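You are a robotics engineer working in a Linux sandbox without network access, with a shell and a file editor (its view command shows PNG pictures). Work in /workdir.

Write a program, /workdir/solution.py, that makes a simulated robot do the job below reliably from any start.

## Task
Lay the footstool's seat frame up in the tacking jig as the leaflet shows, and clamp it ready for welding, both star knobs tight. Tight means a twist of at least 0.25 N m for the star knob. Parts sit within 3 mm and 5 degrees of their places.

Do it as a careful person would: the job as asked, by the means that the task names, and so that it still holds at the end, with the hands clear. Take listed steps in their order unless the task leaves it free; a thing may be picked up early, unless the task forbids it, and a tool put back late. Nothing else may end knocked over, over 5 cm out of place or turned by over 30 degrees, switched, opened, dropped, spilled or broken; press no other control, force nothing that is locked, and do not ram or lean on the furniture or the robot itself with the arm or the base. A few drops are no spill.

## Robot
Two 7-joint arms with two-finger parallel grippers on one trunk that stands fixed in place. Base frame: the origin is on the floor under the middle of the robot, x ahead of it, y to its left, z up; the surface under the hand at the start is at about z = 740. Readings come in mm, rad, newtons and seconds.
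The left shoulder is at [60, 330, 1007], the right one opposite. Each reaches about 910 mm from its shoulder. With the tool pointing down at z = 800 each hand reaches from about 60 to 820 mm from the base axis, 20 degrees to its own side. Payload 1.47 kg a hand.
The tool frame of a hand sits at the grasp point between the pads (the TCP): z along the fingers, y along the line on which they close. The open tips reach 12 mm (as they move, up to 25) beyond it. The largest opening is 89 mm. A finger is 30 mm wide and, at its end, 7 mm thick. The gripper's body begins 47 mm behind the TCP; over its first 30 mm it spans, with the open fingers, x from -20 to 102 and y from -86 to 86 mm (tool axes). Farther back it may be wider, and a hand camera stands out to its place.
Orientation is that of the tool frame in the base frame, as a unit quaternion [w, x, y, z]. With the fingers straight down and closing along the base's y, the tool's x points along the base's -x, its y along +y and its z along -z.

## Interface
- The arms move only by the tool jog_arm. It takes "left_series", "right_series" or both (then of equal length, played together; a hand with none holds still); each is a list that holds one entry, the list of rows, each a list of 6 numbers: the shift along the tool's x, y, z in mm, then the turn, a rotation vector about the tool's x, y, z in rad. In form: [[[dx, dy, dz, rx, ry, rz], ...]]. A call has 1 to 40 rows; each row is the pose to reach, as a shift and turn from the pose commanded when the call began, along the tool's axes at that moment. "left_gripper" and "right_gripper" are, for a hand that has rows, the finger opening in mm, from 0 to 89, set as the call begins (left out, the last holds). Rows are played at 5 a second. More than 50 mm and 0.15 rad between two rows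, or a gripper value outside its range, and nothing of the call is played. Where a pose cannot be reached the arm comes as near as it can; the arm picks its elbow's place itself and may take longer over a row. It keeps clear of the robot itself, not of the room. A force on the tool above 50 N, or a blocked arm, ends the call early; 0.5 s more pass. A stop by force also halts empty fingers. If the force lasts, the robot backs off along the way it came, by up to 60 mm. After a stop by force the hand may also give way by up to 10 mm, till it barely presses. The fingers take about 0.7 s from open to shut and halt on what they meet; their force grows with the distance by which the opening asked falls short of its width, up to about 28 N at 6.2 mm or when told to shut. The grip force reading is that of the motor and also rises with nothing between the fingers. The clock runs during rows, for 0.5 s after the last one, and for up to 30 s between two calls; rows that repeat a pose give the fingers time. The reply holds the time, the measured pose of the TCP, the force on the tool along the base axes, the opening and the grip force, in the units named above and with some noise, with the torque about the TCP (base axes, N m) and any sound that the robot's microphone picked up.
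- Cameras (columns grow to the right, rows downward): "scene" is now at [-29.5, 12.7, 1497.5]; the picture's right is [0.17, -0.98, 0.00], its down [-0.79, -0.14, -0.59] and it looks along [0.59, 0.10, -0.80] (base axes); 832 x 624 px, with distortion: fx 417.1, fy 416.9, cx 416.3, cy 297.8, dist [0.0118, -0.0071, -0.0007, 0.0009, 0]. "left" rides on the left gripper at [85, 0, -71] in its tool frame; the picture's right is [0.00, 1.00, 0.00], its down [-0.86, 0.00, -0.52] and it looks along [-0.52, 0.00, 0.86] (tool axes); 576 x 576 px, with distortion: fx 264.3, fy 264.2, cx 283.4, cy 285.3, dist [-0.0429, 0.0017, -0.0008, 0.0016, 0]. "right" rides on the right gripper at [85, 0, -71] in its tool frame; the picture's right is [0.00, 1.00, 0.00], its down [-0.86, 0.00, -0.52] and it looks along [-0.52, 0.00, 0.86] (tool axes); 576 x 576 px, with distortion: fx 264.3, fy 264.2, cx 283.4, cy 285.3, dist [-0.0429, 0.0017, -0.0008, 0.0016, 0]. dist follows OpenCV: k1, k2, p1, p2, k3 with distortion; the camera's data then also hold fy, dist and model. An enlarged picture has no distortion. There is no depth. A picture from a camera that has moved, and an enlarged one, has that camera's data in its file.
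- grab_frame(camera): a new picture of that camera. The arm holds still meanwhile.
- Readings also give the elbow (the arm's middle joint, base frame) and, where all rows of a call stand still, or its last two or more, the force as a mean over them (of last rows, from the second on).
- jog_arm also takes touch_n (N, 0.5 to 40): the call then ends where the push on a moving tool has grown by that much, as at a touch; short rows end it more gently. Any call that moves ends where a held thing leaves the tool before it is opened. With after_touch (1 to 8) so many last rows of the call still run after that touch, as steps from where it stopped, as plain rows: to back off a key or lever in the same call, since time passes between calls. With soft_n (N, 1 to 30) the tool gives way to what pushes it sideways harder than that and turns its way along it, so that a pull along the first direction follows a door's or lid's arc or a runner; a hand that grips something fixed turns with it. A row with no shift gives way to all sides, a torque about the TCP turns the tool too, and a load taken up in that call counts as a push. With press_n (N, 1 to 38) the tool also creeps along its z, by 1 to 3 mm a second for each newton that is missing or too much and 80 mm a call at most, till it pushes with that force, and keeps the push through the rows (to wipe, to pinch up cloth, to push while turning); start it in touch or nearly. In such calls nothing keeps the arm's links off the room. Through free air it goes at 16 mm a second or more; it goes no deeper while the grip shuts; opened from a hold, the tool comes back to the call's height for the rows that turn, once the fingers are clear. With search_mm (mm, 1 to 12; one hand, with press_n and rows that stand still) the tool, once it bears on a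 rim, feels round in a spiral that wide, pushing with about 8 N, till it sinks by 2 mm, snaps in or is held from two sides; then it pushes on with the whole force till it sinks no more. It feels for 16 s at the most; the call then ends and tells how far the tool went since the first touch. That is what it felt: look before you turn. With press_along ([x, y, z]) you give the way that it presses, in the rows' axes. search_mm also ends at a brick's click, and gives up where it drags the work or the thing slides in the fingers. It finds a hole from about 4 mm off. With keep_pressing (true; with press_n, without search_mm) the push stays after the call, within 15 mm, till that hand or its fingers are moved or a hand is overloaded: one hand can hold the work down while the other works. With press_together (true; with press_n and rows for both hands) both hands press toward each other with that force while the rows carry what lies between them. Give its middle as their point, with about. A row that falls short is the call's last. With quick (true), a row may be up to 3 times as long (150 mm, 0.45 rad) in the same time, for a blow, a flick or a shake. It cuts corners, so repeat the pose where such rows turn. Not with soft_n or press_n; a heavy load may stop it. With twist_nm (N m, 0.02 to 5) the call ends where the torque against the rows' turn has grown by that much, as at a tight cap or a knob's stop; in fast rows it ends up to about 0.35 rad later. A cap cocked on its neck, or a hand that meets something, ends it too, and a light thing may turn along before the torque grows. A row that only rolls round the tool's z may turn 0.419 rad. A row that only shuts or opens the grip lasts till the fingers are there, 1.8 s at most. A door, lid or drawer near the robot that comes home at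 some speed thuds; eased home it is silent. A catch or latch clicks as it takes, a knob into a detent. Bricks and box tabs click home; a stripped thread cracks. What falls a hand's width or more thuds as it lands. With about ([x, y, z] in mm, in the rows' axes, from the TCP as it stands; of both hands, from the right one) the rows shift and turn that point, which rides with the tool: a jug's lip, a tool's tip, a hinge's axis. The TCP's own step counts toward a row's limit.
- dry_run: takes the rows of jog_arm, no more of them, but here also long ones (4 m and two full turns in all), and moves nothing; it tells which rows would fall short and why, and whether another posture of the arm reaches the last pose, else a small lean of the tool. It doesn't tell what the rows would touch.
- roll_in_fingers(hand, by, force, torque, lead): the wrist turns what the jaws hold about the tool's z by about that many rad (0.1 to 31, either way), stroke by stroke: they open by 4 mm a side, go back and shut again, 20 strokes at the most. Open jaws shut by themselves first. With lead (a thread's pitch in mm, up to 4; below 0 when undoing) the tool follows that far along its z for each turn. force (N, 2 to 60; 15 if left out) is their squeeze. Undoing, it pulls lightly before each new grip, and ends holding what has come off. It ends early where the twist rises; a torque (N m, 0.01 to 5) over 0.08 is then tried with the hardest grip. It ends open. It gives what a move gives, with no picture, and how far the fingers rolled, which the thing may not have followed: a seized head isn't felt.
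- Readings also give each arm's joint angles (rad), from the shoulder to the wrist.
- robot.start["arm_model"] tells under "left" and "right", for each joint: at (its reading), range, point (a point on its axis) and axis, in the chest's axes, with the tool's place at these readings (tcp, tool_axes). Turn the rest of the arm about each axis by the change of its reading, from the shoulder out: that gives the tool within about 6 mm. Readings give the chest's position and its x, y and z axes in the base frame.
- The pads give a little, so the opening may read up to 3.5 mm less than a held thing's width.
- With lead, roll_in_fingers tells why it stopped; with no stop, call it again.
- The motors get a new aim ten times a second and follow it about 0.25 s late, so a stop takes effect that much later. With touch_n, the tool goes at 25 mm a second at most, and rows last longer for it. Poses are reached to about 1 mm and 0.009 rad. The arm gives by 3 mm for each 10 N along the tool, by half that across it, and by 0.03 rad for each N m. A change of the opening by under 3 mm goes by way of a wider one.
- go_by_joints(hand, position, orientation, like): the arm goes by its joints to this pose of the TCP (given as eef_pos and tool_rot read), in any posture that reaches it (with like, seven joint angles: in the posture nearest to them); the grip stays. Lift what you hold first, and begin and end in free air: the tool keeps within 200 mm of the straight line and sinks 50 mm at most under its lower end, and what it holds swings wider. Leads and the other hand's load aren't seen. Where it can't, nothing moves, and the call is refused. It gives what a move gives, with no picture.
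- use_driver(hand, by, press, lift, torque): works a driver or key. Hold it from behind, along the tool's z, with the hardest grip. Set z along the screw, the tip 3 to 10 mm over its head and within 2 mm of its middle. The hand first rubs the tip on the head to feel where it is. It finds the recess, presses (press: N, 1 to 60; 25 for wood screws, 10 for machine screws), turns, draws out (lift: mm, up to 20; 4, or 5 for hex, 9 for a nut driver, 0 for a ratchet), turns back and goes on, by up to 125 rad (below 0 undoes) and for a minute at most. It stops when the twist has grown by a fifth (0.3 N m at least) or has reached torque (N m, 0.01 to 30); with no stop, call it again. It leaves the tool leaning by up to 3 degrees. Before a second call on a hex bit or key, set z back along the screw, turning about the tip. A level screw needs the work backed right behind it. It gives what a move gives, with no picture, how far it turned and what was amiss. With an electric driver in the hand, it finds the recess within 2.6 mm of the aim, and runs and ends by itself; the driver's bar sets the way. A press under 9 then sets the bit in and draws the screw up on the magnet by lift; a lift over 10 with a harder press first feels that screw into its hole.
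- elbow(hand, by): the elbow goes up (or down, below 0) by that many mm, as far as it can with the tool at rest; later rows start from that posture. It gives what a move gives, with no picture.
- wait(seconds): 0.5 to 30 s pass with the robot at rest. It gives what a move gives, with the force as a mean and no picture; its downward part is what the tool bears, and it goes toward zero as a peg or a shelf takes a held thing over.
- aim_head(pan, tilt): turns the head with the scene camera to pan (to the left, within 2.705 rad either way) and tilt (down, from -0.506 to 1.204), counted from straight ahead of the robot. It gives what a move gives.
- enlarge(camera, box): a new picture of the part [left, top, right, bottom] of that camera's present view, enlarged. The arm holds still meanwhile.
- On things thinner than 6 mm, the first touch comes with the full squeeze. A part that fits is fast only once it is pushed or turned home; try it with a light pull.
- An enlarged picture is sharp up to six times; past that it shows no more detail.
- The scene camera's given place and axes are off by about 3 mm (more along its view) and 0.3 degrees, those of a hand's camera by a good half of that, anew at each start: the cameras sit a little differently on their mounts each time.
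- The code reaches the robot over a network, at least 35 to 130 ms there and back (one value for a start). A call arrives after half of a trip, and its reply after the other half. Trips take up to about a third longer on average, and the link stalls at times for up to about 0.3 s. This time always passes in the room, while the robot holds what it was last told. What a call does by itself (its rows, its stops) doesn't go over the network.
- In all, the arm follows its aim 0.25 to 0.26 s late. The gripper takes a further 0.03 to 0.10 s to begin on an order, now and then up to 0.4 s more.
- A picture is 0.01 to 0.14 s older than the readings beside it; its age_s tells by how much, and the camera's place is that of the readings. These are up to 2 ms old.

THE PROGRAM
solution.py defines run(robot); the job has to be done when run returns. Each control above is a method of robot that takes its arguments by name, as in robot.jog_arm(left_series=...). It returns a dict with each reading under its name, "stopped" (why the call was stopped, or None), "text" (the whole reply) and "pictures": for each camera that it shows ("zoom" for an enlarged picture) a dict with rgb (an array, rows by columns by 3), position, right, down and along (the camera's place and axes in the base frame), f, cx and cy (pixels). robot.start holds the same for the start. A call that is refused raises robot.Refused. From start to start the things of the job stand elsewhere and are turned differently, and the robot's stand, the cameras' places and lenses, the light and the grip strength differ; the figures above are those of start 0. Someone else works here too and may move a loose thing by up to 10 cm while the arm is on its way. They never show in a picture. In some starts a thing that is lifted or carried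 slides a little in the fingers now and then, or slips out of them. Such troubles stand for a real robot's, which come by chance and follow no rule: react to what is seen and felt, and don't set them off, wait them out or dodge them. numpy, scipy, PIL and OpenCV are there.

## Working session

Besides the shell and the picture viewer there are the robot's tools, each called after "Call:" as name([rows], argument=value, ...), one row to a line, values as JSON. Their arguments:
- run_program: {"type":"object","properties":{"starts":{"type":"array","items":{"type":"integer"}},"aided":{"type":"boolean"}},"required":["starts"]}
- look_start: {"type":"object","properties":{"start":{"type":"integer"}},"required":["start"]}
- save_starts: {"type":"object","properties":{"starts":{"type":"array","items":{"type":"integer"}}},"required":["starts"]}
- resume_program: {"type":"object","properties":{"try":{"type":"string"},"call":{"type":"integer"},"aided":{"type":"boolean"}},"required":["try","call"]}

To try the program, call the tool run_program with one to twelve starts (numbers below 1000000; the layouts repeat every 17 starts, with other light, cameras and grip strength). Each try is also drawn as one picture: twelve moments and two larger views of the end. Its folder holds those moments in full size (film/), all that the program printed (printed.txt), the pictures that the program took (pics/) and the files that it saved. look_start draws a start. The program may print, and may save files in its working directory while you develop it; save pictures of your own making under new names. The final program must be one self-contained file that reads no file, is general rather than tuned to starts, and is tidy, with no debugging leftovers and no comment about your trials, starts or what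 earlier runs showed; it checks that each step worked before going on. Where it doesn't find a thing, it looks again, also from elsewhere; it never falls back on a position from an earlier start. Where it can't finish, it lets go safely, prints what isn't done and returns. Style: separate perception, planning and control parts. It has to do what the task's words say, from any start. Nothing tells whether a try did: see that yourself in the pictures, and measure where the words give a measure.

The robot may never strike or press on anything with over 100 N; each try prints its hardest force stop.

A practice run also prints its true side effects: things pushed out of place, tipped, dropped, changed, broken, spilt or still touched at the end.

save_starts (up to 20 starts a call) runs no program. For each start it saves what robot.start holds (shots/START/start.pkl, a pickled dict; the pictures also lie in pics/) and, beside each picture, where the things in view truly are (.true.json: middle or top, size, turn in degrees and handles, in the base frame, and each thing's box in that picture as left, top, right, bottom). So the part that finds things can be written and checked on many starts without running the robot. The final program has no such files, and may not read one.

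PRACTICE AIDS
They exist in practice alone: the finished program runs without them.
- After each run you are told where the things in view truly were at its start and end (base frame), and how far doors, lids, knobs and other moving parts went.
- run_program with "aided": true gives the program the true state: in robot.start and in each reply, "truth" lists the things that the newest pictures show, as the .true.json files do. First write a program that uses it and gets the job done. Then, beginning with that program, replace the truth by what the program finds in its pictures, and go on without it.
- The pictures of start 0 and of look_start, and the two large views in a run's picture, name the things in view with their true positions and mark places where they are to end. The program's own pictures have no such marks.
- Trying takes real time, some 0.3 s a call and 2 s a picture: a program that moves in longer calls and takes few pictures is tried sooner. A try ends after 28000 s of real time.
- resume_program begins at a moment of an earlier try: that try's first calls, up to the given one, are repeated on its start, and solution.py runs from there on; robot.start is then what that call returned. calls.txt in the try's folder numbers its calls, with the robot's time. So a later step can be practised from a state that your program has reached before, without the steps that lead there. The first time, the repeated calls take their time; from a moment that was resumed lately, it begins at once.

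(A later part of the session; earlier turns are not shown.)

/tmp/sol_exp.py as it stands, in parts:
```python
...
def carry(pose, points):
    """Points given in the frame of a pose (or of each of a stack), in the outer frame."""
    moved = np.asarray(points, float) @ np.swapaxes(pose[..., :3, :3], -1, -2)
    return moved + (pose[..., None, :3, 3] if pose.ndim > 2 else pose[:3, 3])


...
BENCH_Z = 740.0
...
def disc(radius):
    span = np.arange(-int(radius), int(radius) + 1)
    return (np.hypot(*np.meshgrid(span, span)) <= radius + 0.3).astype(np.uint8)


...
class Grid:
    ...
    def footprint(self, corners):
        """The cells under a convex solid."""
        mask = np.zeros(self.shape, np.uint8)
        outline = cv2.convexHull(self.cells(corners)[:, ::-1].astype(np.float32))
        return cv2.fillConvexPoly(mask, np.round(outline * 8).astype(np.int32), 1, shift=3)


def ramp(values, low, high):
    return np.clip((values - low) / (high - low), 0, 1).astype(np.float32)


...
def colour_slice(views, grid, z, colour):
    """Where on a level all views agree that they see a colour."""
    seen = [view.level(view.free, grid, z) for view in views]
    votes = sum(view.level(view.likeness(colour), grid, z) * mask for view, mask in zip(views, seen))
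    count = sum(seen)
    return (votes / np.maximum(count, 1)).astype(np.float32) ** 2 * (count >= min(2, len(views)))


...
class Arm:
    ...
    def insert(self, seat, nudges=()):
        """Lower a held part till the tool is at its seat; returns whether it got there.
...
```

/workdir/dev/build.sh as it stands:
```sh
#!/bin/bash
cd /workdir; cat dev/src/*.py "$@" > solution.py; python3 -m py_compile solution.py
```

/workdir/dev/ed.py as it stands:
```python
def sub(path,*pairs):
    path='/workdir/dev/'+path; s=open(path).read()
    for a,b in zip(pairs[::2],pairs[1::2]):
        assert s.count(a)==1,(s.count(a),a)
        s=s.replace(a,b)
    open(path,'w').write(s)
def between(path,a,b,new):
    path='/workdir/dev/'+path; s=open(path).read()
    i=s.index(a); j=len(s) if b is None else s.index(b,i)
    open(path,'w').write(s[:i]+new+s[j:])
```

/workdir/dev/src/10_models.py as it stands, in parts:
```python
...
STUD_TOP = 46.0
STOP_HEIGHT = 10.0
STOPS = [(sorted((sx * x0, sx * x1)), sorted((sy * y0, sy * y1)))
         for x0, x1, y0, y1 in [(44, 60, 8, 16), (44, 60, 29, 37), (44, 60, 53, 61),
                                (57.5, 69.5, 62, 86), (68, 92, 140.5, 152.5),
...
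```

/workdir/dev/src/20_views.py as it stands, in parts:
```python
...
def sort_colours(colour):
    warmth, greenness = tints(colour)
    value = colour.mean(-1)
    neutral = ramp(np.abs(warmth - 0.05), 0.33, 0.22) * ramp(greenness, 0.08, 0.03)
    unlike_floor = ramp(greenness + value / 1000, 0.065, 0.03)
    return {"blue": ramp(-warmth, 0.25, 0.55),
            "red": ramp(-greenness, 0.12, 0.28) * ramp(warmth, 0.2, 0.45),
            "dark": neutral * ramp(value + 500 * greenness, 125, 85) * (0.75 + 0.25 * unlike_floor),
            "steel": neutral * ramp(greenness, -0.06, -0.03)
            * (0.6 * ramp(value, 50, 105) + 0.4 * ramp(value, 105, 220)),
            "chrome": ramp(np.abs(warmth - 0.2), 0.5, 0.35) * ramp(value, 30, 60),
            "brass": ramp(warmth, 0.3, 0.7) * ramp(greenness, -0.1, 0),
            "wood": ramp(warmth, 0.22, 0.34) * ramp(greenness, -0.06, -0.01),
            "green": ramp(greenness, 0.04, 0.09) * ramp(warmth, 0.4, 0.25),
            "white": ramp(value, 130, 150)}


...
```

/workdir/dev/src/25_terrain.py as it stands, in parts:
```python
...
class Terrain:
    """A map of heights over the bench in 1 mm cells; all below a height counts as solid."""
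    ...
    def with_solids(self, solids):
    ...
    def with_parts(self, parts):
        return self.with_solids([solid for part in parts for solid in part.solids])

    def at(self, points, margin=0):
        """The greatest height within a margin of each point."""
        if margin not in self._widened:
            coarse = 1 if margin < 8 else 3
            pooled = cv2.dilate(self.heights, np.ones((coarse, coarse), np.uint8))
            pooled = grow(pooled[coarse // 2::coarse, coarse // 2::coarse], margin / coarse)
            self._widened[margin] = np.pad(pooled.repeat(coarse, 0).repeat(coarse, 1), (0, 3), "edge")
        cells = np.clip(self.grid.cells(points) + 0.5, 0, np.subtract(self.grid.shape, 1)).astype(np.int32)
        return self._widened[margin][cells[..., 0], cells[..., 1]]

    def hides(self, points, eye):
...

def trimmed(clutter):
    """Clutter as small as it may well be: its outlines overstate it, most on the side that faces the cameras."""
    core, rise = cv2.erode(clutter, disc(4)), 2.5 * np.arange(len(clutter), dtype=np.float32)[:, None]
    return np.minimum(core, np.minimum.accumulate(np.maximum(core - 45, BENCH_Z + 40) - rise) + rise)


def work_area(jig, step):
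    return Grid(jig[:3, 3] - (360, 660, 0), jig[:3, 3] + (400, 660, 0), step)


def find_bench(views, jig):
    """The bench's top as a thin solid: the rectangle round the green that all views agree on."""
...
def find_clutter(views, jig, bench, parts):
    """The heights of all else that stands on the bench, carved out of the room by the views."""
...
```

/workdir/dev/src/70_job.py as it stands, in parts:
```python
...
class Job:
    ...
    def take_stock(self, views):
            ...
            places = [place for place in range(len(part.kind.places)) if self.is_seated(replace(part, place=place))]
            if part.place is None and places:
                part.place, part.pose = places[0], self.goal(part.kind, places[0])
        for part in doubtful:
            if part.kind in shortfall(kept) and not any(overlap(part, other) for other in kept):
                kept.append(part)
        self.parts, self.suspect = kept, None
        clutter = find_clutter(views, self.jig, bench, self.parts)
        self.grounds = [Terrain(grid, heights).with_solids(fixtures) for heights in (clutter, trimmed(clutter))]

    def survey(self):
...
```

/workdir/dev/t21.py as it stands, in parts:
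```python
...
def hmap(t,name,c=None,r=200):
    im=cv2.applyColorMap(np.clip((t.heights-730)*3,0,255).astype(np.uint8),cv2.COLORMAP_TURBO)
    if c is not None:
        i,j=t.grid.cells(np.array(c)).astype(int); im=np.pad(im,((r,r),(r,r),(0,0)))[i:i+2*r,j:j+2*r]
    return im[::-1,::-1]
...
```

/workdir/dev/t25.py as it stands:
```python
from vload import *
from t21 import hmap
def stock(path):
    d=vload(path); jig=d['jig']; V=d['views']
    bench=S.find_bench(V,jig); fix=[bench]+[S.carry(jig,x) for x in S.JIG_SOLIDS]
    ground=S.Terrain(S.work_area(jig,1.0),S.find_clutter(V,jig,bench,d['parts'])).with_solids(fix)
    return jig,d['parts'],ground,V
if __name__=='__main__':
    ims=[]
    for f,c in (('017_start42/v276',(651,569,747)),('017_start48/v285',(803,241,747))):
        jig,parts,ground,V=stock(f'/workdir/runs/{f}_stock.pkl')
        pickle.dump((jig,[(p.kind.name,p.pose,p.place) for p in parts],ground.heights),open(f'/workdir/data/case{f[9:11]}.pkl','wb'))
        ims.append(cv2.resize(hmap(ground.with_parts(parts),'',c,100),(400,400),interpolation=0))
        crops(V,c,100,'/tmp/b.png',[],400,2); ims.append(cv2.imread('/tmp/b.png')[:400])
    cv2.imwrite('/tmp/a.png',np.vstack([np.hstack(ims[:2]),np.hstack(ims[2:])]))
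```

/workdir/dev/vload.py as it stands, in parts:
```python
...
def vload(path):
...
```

View /tmp/a.png

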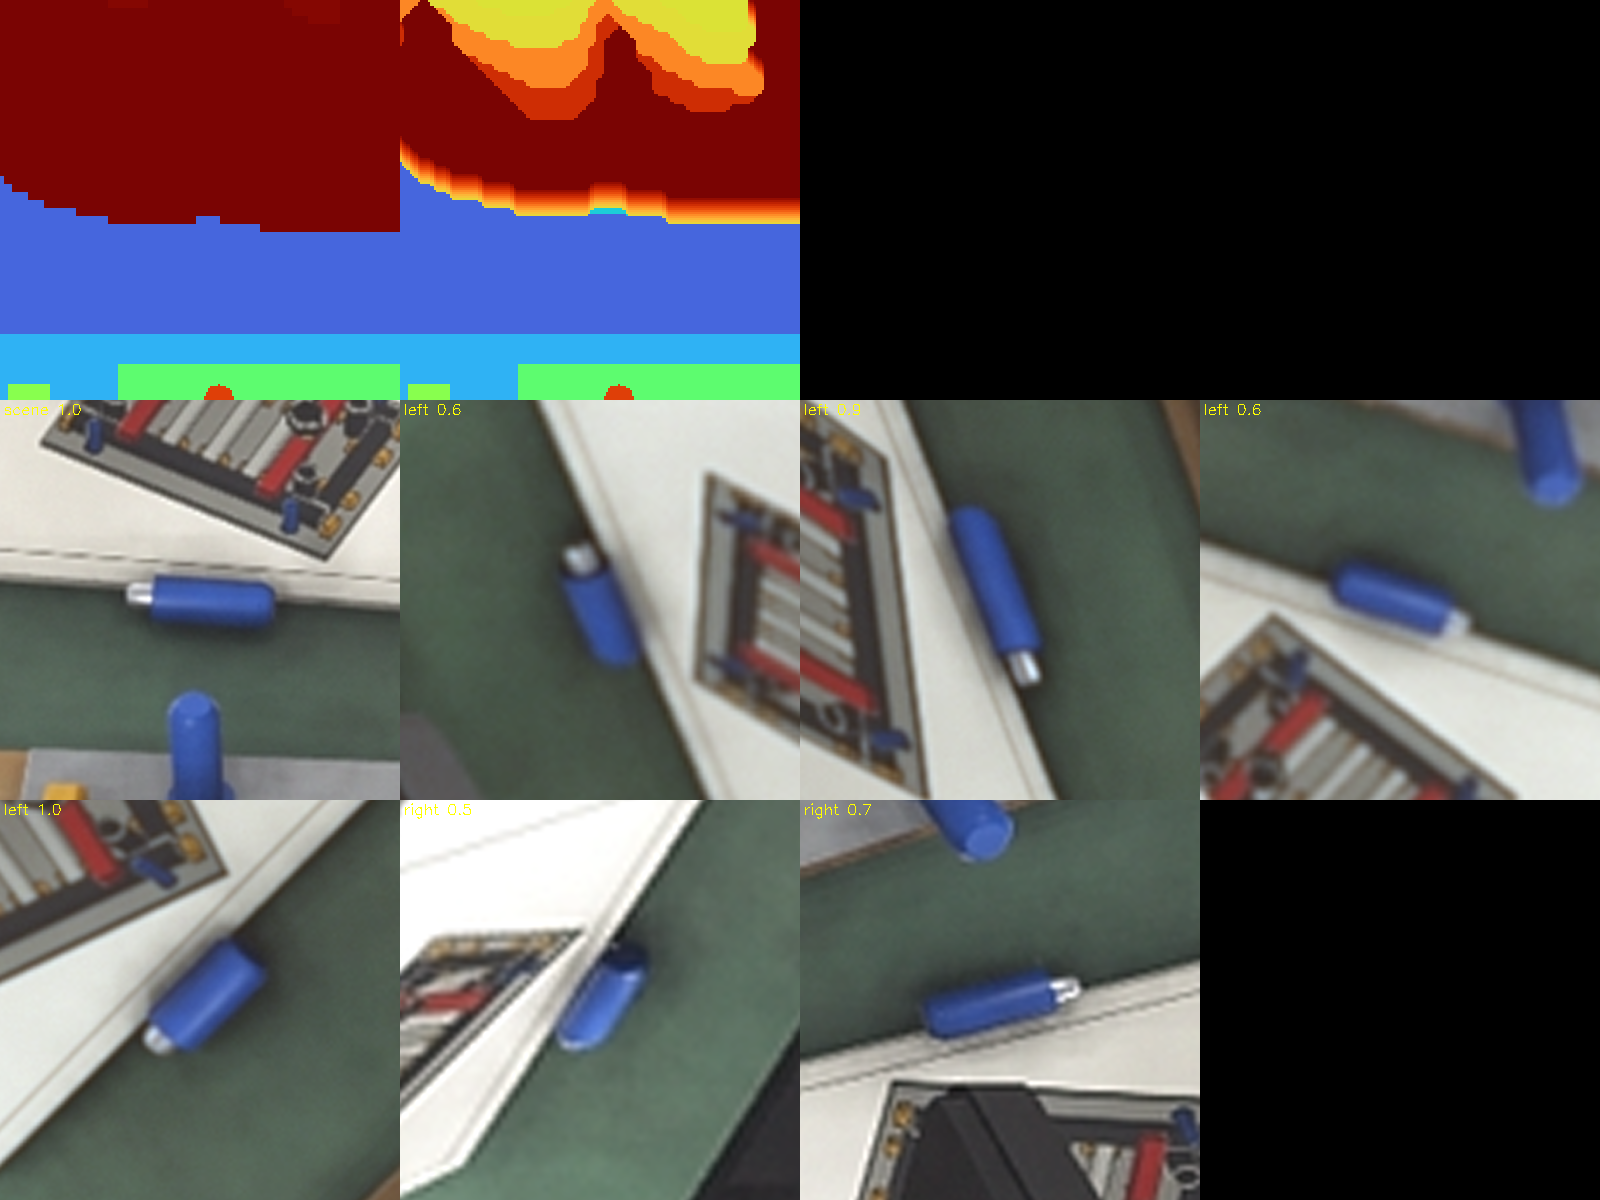

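```bash
cd /workdir/dev; cat ed.py; sed -n 1,106p src/40_kin.py; cat t18.py | head -60
```

```text
def sub(path,*pairs):
    path='/workdir/dev/'+path; s=open(path).read()
    for a,b in zip(pairs[::2],pairs[1::2]):
        assert s.count(a)==1,(s.count(a),a)
        s=s.replace(a,b)
    open(path,'w').write(s)
def between(path,a,b,new):
    path='/workdir/dev/'+path; s=open(path).read()
    i=s.index(a); j=len(s) if b is None else s.index(b,i)
    open(path,'w').write(s[:i]+new+s[j:])

# =============================================================================
# Planning: the arms' reach
# =============================================================================

UPPER_ARM, FOREARM = np.hypot(52.5, 293.0), np.hypot(77.5, 342.5)
FOREARM_BEND = np.arctan2(77.5, 342.5)
UPPER_ARM_BEND = np.arctan2(52.5, 293.0)
WRIST_OFFSET, WRIST_TO_TCP = 76.0, 246.8
HAND_SPINE = np.array([(0, 0, 0), (85, 0, -85), (0, 0, -120), (0, 0, -WRIST_TO_TCP)])


def solve_arm(side, tools):
    """Joint angles with the elbow up for a stack of tool poses; also the wrists and forearms."""
    axis = tools[:, :3, 2]
    flange = tools[:, :3, 3] - WRIST_TO_TCP * axis - SHOULDERS[side]
    forward = unit(flange)
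    for _ in range(10):
        wrist = flange - WRIST_OFFSET * unit(forward - axis * np.sum(forward * axis, -1, keepdims=True))
        distance = np.linalg.norm(wrist, axis=-1)
        span = np.clip(distance, 100, UPPER_ARM + FOREARM - 1e-6)
        pan, rise = heading(wrist), np.arcsin(wrist[:, 2] / distance)
        lower = rise - FOREARM_BEND - np.arccos(
            (FOREARM ** 2 + span ** 2 - UPPER_ARM ** 2) / (2 * FOREARM * span))
        forward = np.c_[np.cos(pan) * np.cos(lower), np.sin(pan) * np.cos(lower), np.sin(lower)]
    upper = rise + UPPER_ARM_BEND + np.arccos(
        (UPPER_ARM ** 2 + span ** 2 - FOREARM ** 2) / (2 * UPPER_ARM * span))
    across = np.c_[-np.sin(pan), np.cos(pan), np.zeros_like(pan)]
    forearm = np.stack([np.cross(across, forward), across, forward], axis=1)
    hand = forearm @ tools[:, :3, :3] * (-1, -1, 1)
    flip = -SIDES[side]
    joints = np.c_[flip * pan, np.pi / 2 - upper, np.zeros_like(pan), upper - lower,
                   flip * np.arctan2(hand[:, 1, 2], hand[:, 0, 2]),
                   np.arccos(np.clip(hand[:, 2, 2], -1, 1)),
                   flip * np.arctan2(hand[:, 2, 1], -hand[:, 2, 0])]
    return joints, wrist + SHOULDERS[side], forward


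def clearances(side, tools, wrists):
    """How far a hand stays from its own arm's column, from the other's, and from the other, parked hand."""
    spine = np.concatenate([carry(tools, HAND_SPINE), wrists[:, None]], axis=1)
    own, other = (np.linalg.norm(spine[..., :2] - SHOULDERS[side][:2] * (1, sign), axis=2).min(1)
                  for sign in (1, -1))
    parked = carry(parking_pose(side), HAND_SPINE) * (1, -1, 1)
    return own, other, np.linalg.norm(spine[:, :, None] - parked, axis=3).min((1, 2))


def strain(side, tools):
    """How awkward each tool pose is for an arm: 0 when easy, infinite when out of reach."""
    joints, wrists, _ = solve_arm(side, tools.reshape(-1, 4, 4))
    distance = np.linalg.norm(wrists - SHOULDERS[side], axis=1)
    own, other, parked = clearances(side, tools.reshape(-1, 4, 4), wrists)
    zones = ((distance, 605, 641), (-distance, -270, -200), (joints[:, 3], 2.75, 3.05),
             (np.abs(joints[:, 4]), 1.6, 2.5), (-joints[:, 5], -0.55, -0.28),
             (joints[:, 5], 2.3, 2.7), (np.abs(joints[:, 6]), 2.0, 2.8), (joints[:, 0], 1.2, 1.6),
             (-own, -200, -155), (-other, -270, -205), (-parked, -250, -180))    # (value, easy, limit)
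    cost = np.zeros(len(joints))
    for value, easy, limit in zones:
        excess = np.maximum(value - easy, 0) / (limit - easy)
        cost += np.where(excess > 1, np.inf, excess ** 2)
    return cost.reshape(tools.shape[:-2])


def lean_and_yaw(side, tool):
    """Split a tool's orientation into a lean from the vertical and a yaw that the wrist can wind to."""
    axis = tool[:3, 2]
    lean = unit(np.cross(-Z, axis)) * angle_between(-Z, axis)
    outward = heading(tool[:3, 3] - WRIST_TO_TCP * axis - SHOULDERS[side])
    return lean, outward + wrap(heading((turn(-lean) @ tool)[:3, 0]) - outward)


def glide(side, start, end, step):
    """Tool poses from start (left out) to end, no more than a step apart, easing in and out."""
    (lean0, yaw0), (lean1, yaw1) = lean_and_yaw(side, start), lean_and_yaw(side, end)
    travel = end[:3, 3] - start[:3, 3]
    turning = np.linalg.norm(lean1 - lean0) + abs(yaw1 - yaw0)
    count = max(1, int(np.ceil(max(np.linalg.norm(travel) / step, turning / 0.14))))
    speeds = np.ones(count) if count < 3 else np.r_[0.5, np.ones(count - 1), 0.5]
    share = np.cumsum(speeds)[:, None] / speeds.sum()
    return shift(start[:3, 3] + share * travel) @ turn(lean0 + share * (lean1 - lean0)) \
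        @ spin(Z, yaw0 + share[:, 0] * (yaw1 - yaw0)) @ DOWNWARD


def viewing_poses(target, yaws, tilts, distances, raises=(0.25,)):
    """Tool poses whose camera sees a target at some distance, a little above the picture's middle."""
    yaw, tilt, distance, up = np.array(list(itertools.product(yaws, tilts, distances, raises))).T
    sight = np.c_[np.zeros_like(up), -np.sin(up), np.cos(up)] * distance[:, None]
    tools = spin(Z, yaw) @ DOWNWARD @ spin(Y, tilt)
    tools[:, :3, 3] = target - (tools @ HAND_CAMERA @ shift(sight))[:, :3, 3]
    return tools


def overview_pose(side, target, yaw, tilt, distance):
    """A reachable pose, high over the bench, that comes near the wished view of a target; or None."""
    yaws, tilts = yaw + np.linspace(-0.6, 0.6, 7), tilt + np.linspace(-0.45, 0.6, 8)
    tools = viewing_poses(target, yaws, tilts, [distance], (0.1, 0.2, 0.3))
    wish = np.array([abs(a - yaw) + abs(b - tilt) + abs(c - 0.2) for a, b, c in
                     itertools.product(yaws, tilts, (0.1, 0.2, 0.3))])
    cost = wish + 0.5 * strain(side, tools) + np.where(tools[:, 2, 3] < BENCH_Z + 170, np.inf, 0)
    return tools[cost.argmin()] if np.isfinite(cost.min()) else None


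@functools.cache
def parking_pose(side):
    """Off to the side, where the arm hides nothing from the head and its camera has the jig in view."""
    return viewing_poses(np.array([600.0, 0.0, 800.0]), [1.9 * SIDES[side]], [-0.8], [680], (0.15,))[0]
from dbg import *
import time,os
ROUTES=os.environ.get('ROUTES')
K={k.name:k for k in S.LEAFLET_ORDER}
def world(s):
    jig,h,bench=pickle.load(open(f'/workdir/data/terr{s}.pkl','rb'))
    parts=[S.Part(K[n],p,m) for n,p,m in pickle.load(open(f'/workdir/data/parts{s}.pkl','rb'))]
    return jig,parts,S.Terrain(S.work_area(jig,1.0),h.astype(np.float32))
lean=lambda t:int(round(np.degrees(S.angle_between(t[:3,2],-S.Z))))
if __name__=='__main__':
  for s in map(int,sys.argv[1:]):
    jig,parts,ground=world(s); t0=time.time(); out=[]
    for kind in S.LEAFLET_ORDER:
        for it in range(12):
            loose=[p for p in parts if p.kind is kind and p.place is None]
            if not loose: break
            m=S.Planner(jig,ground,parts).next_move(kind)
            if m is None:
                out.append(f'**FAIL {kind.name} {[p.middle.round().tolist() for p in loose]}**')
                free=[i for i in range(len(kind.places)) if i not in [p.place for p in parts if p.kind is kind]]
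                for p,i in zip(loose,free): p.pose=jig@kind.places[i]; p.place=i
                break
            nm=kind.name.split()[0 if 'tube' in kind.name else 1]
            if isinstance(m,S.Slide):
                mo=m.target@S.inverse(m.part.pose); out.append(f'{nm} slide {((mo@m.part.pose)[:2,3]-m.part.middle[:2]).round()} {np.degrees(S.rotation_vector(mo)[2]):.0f}deg {m.side[0]} c{m.cost:.1f} {lean(m.path[0])}'); m.part.pose=mo@m.part.pose; continue
            rel=m.target@S.inverse(m.held)
            if m.cost>4 or m.place is None: out.append(f"{nm}{'L' if m.part.attitude!='upright' else ''}>{m.place}{'L' if abs(m.target[2,2])<.5 else ''} {m.side[0]} c{m.cost:.1f} {lean(m.pick)}/{lean(rel)}")
            ter=ground.with_parts([p for p in parts if p is not m.part]); up=S.shift(S.HOVER*S.Z)
            for nm2,a,b,o,c in (('in',S.parking_pose(m.side),up@m.pick,m.opening,np.zeros((0,3))),('carry',up@m.pick,up@rel,m.width,S.carry(m.held,S.skin([kind.corners],8.))),('out',up@rel,S.parking_pose(m.side),m.width+5,np.zeros((0,3)))):
                if ROUTES and S.plan_route(m.side,a,b,round(o),c,ter) is None: out.append(f'**NOROUTE {nm} {nm2}**')
            m.part.pose=m.target if m.place is None else jig@kind.places[m.place]; m.part.place=m.place
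    print(s,f'{time.time()-t0:.0f}s',' | '.join(out),flush=True)
```

```bash
cd /workdir/dev; cat > /tmp/e.py <<'E'
import sys; sys.path.insert(0,'/workdir/dev')
from ed import *
sub('src/25_terrain.py',
'''        cells = np.clip(self.grid.cells(points) + 0.5, 0, np.subtract(self.grid.shape, 1)).astype(np.int32)
        return self._widened[margin][cells[..., 0], cells[..., 1]]
''','''        return self._look_up(self._widened[margin], points)

    def brink(self, points):
        """How near points are to the bench's edge: 1 at it or beyond it, 0 well inside."""
        return ramp(self._look_up(self._inland, points), 140, 0)

    @functools.cached_property
    def _inland(self):
        return cv2.distanceTransform((self.heights > 0).astype(np.uint8), cv2.DIST_L2, 3)

    def _look_up(self, image, points):
        cells = np.clip(self.grid.cells(points) + 0.5, 0, np.subtract(self.grid.shape, 1)).astype(np.int32)
        return image[cells[..., 0], cells[..., 1]]
''')
between('src/25_terrain.py','def trimmed','def work_area','')
open('/workdir/dev/src/25_terrain.py','a').write('''

def find_aprons(views, jig, parts):
    """The cells of bare bench just before a leaflet, which leans back from there."""
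    grid = work_area(jig, 1.0)
    paper, bare = ((colour_slice(views, grid, BENCH_Z, colour) > 0.3).astype(np.uint8)
                   for colour in ("white", "green"))
    for part in parts:
        bare |= grid.footprint(carry(part.pose, part.kind.corners))
    paper = cv2.morphologyEx(paper, cv2.MORPH_OPEN, np.ones((5, 35), np.uint8))
    before = cv2.dilate(paper, np.ones((45, 45), np.uint8), anchor=(22, 0))
    return (cv2.morphologyEx(bare, cv2.MORPH_CLOSE, disc(10)) & before) > 0


def trimmed(clutter, aprons):
    """Clutter as small as it may well be: its outlines overstate it, most on the side of the cameras."""
    core, rise = cv2.erode(clutter, disc(4)), 2 * np.arange(len(clutter), dtype=np.float32)[:, None]
    least = np.where(aprons, np.float32(BENCH_Z), np.maximum(core - 45, BENCH_Z + 40))
    return np.minimum(core, np.minimum.accumulate(least - rise) + rise)
''')
sub('src/70_job.py',
'''        self.grounds = [Terrain(grid, heights).with_solids(fixtures) for heights in (clutter, trimmed(clutter))]
''','''        scant = trimmed(clutter, find_aprons(views, self.jig, self.parts))
        self.grounds = [Terrain(grid, heights).with_solids(fixtures) for heights in (clutter, scant)]
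''')
E
python3 /tmp/e.py; bash build.sh; cat > t31.py <<'E'
from t25 import *
def stock2(path):
    d=vload(path); jig=d['jig']; V=d['views']; P=d['parts']
    bench=S.find_bench(V,jig); fix=[bench]+[S.carry(jig,x) for x in S.JIG_SOLIDS]
    cl=S.find_clutter(V,jig,bench,P); ap=S.find_aprons(V,jig,P)
    return jig,P,[S.Terrain(S.work_area(jig,1.0),h).with_solids(fix) for h in (cl,S.trimmed(cl,ap))],ap,V
if __name__=='__main__':
  ims=[]
  for f in sys.argv[1:]:
    jig,parts,G,ap,V=stock2(f'/workdir/runs/{f}_stock.pkl')
    a=hmap(G[1].with_parts(parts),'').copy(); m=ap[::-1,::-1]; a[m]=a[m]//2+127
    e=cv2.Canny((G[0].heights>770).astype(np.uint8)*255,10,20)[::-1,::-1]; a[e>0]=0
    ims.append(cv2.resize(a,None,fx=.6,fy=.6,interpolation=cv2.INTER_AREA)[:400])
    if '65' in f: print([int(G[1].at(np.array([x,110,0.]))) for x in range(780,860,4)])
  cv2.imwrite('/tmp/a.png',np.vstack([np.hstack(ims[i:i+2]) for i in range(0,len(ims),2)]))
E
python3 t31.py 020_start65/v345 020_start59/v529 017_start48/v285 017_start42/v276
```

```text
[740, 740, 740, 740, 742, 750, 758, 766, 774, 782, 790, 798, 806, 814, 817, 817, 817, 817, 805, 805]
```

View /tmp/a.png

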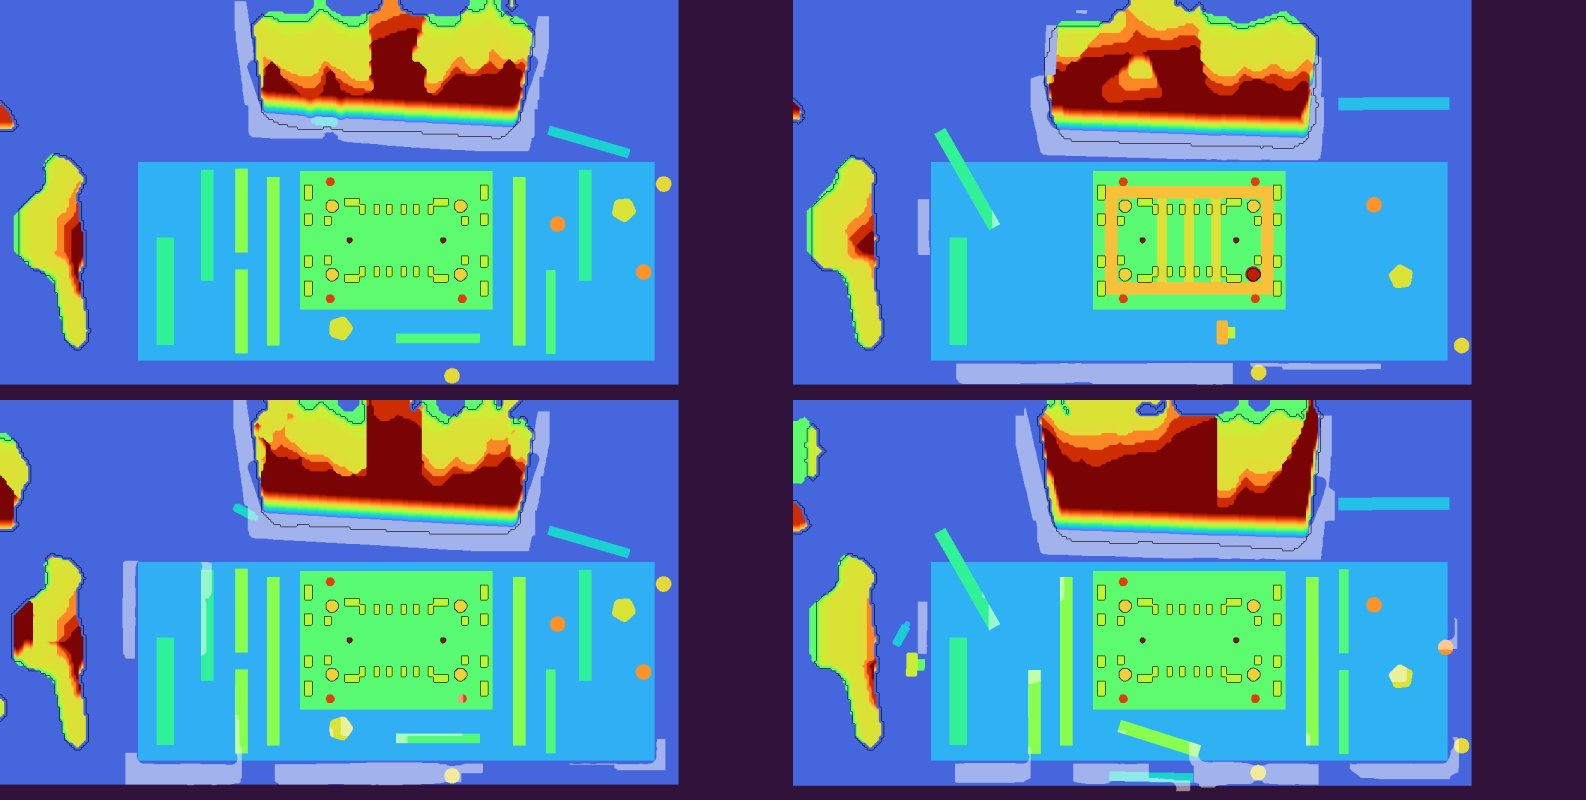

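```bash
cd /workdir/dev; cat > /tmp/e.py <<'E'
import sys; sys.path.insert(0,'/workdir/dev')
from ed import *
between('src/25_terrain.py','def find_aprons',None,'''def find_leaflets(views, jig, parts, clutter):
    """Truer heights for clutter that is a leaflet: it leans back from where the bare bench ends."""
    grid = work_area(jig, 1.0)
    paper, bare = ((colour_slice(views, grid, BENCH_Z, colour) > 0.3).astype(np.uint8)
                   for colour in ("white", "green"))
    for part in parts:
        bare |= grid.footprint(carry(part.pose, part.kind.corners))
    paper = cv2.morphologyEx(paper * (clutter > 0), cv2.MORPH_OPEN, np.ones((5, 35), np.uint8))
    aprons = cv2.morphologyEx(bare, cv2.MORPH_CLOSE, disc(10)) \\
        & cv2.dilate(paper, np.ones((55, 45), np.uint8), anchor=(22, 0))
    heights = banked(np.where(aprons, BENCH_Z, np.inf), LEAFLET_SLOPE)
    return np.where((heights < BENCH_Z + 220) & (clutter > 0), heights, 0).astype(np.float32)


def banked(heights, slope):
    """Heights cut down so that they rise away from the robot by no more than a slope."""
    rise = slope * np.arange(len(heights), dtype=np.float32)[:, None]
    return np.minimum.accumulate(heights - rise) + rise


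def trimmed(clutter):
    """Clutter as small as it may well be: its outlines overstate it, most on the side of the cameras."""
    core = cv2.erode(clutter, disc(4))
    return np.minimum(core, banked(np.maximum(core - 45, BENCH_Z + 40), 2.5))
''')
sub('src/10_models.py','''STOP_HEIGHT = 10.0
''','''STOP_HEIGHT = 10.0
LEAFLET_SLOPE = 1.9     # of a leaflet on its stand
''')
sub('src/20_views.py','"white": ramp(value, 130, 150)}','"white": ramp(value, 130, 150) * ramp(np.abs(warmth), 0.4, 0.3)}')
sub('src/70_job.py',
'''        scant = trimmed(clutter, find_aprons(views, self.jig, self.parts))
        self.grounds = [Terrain(grid, heights).with_solids(fixtures) for heights in (clutter, scant)]
''','''        leaflets = find_leaflets(views, self.jig, self.parts, clutter)
        generous, scant = np.maximum(clutter, leaflets), np.where(leaflets > 0, leaflets, trimmed(clutter))
        self.grounds = [Terrain(grid, heights).with_solids(fixtures) for heights in (generous, scant)]
''')
E
python3 /tmp/e.py; bash build.sh; cat > t31.py <<'E'
from t25 import *
import glob
def stock2(path):
    d=vload(path); jig=d['jig']; V=d['views']; P=d['parts']
    bench=S.find_bench(V,jig); fix=[bench]+[S.carry(jig,x) for x in S.JIG_SOLIDS]
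    cl=S.find_clutter(V,jig,bench,P); lf=S.find_leaflets(V,jig,P,cl)
    return jig,P,[S.Terrain(S.work_area(jig,1.0),h).with_solids(fix) for h in (np.maximum(cl,lf),np.where(lf>0,lf,S.trimmed(cl)))],lf,V
def one(f):
    jig,parts,G,ap,V=stock2(f)
    a=cv2.applyColorMap(np.clip((G[1].with_parts(parts).heights-730)*1.1,0,255).astype(np.uint8),cv2.COLORMAP_TURBO)[::-1,::-1].copy()
    e=cv2.Canny((G[0].heights>770).astype(np.uint8)*255,10,20)[::-1,::-1]; a[e>0]=255
    a=cv2.resize(a[:400,:1100],None,fx=.36,fy=.36,interpolation=cv2.INTER_AREA); cv2.putText(a,f[-22:-10],(3,14),0,.5,(255,255,255),1); return a
if __name__=='__main__':
  from multiprocessing import Pool
  F=[]
  for d in sorted(glob.glob('/workdir/runs/017_*')+glob.glob('/workdir/runs/020_*')):
    s=sorted(glob.glob(d+'/*stock.pkl')); F.append(s[min(1,len(s)-1)])
  ims=Pool(4).map(one,F)
  while len(ims)%4: ims.append(ims[0]*0)
  cv2.imwrite('/tmp/a.png',np.vstack([np.hstack(ims[i:i+4]) for i in range(0,len(ims),4)]))
E
python3 t31.py; nproc
```

```text
2
```

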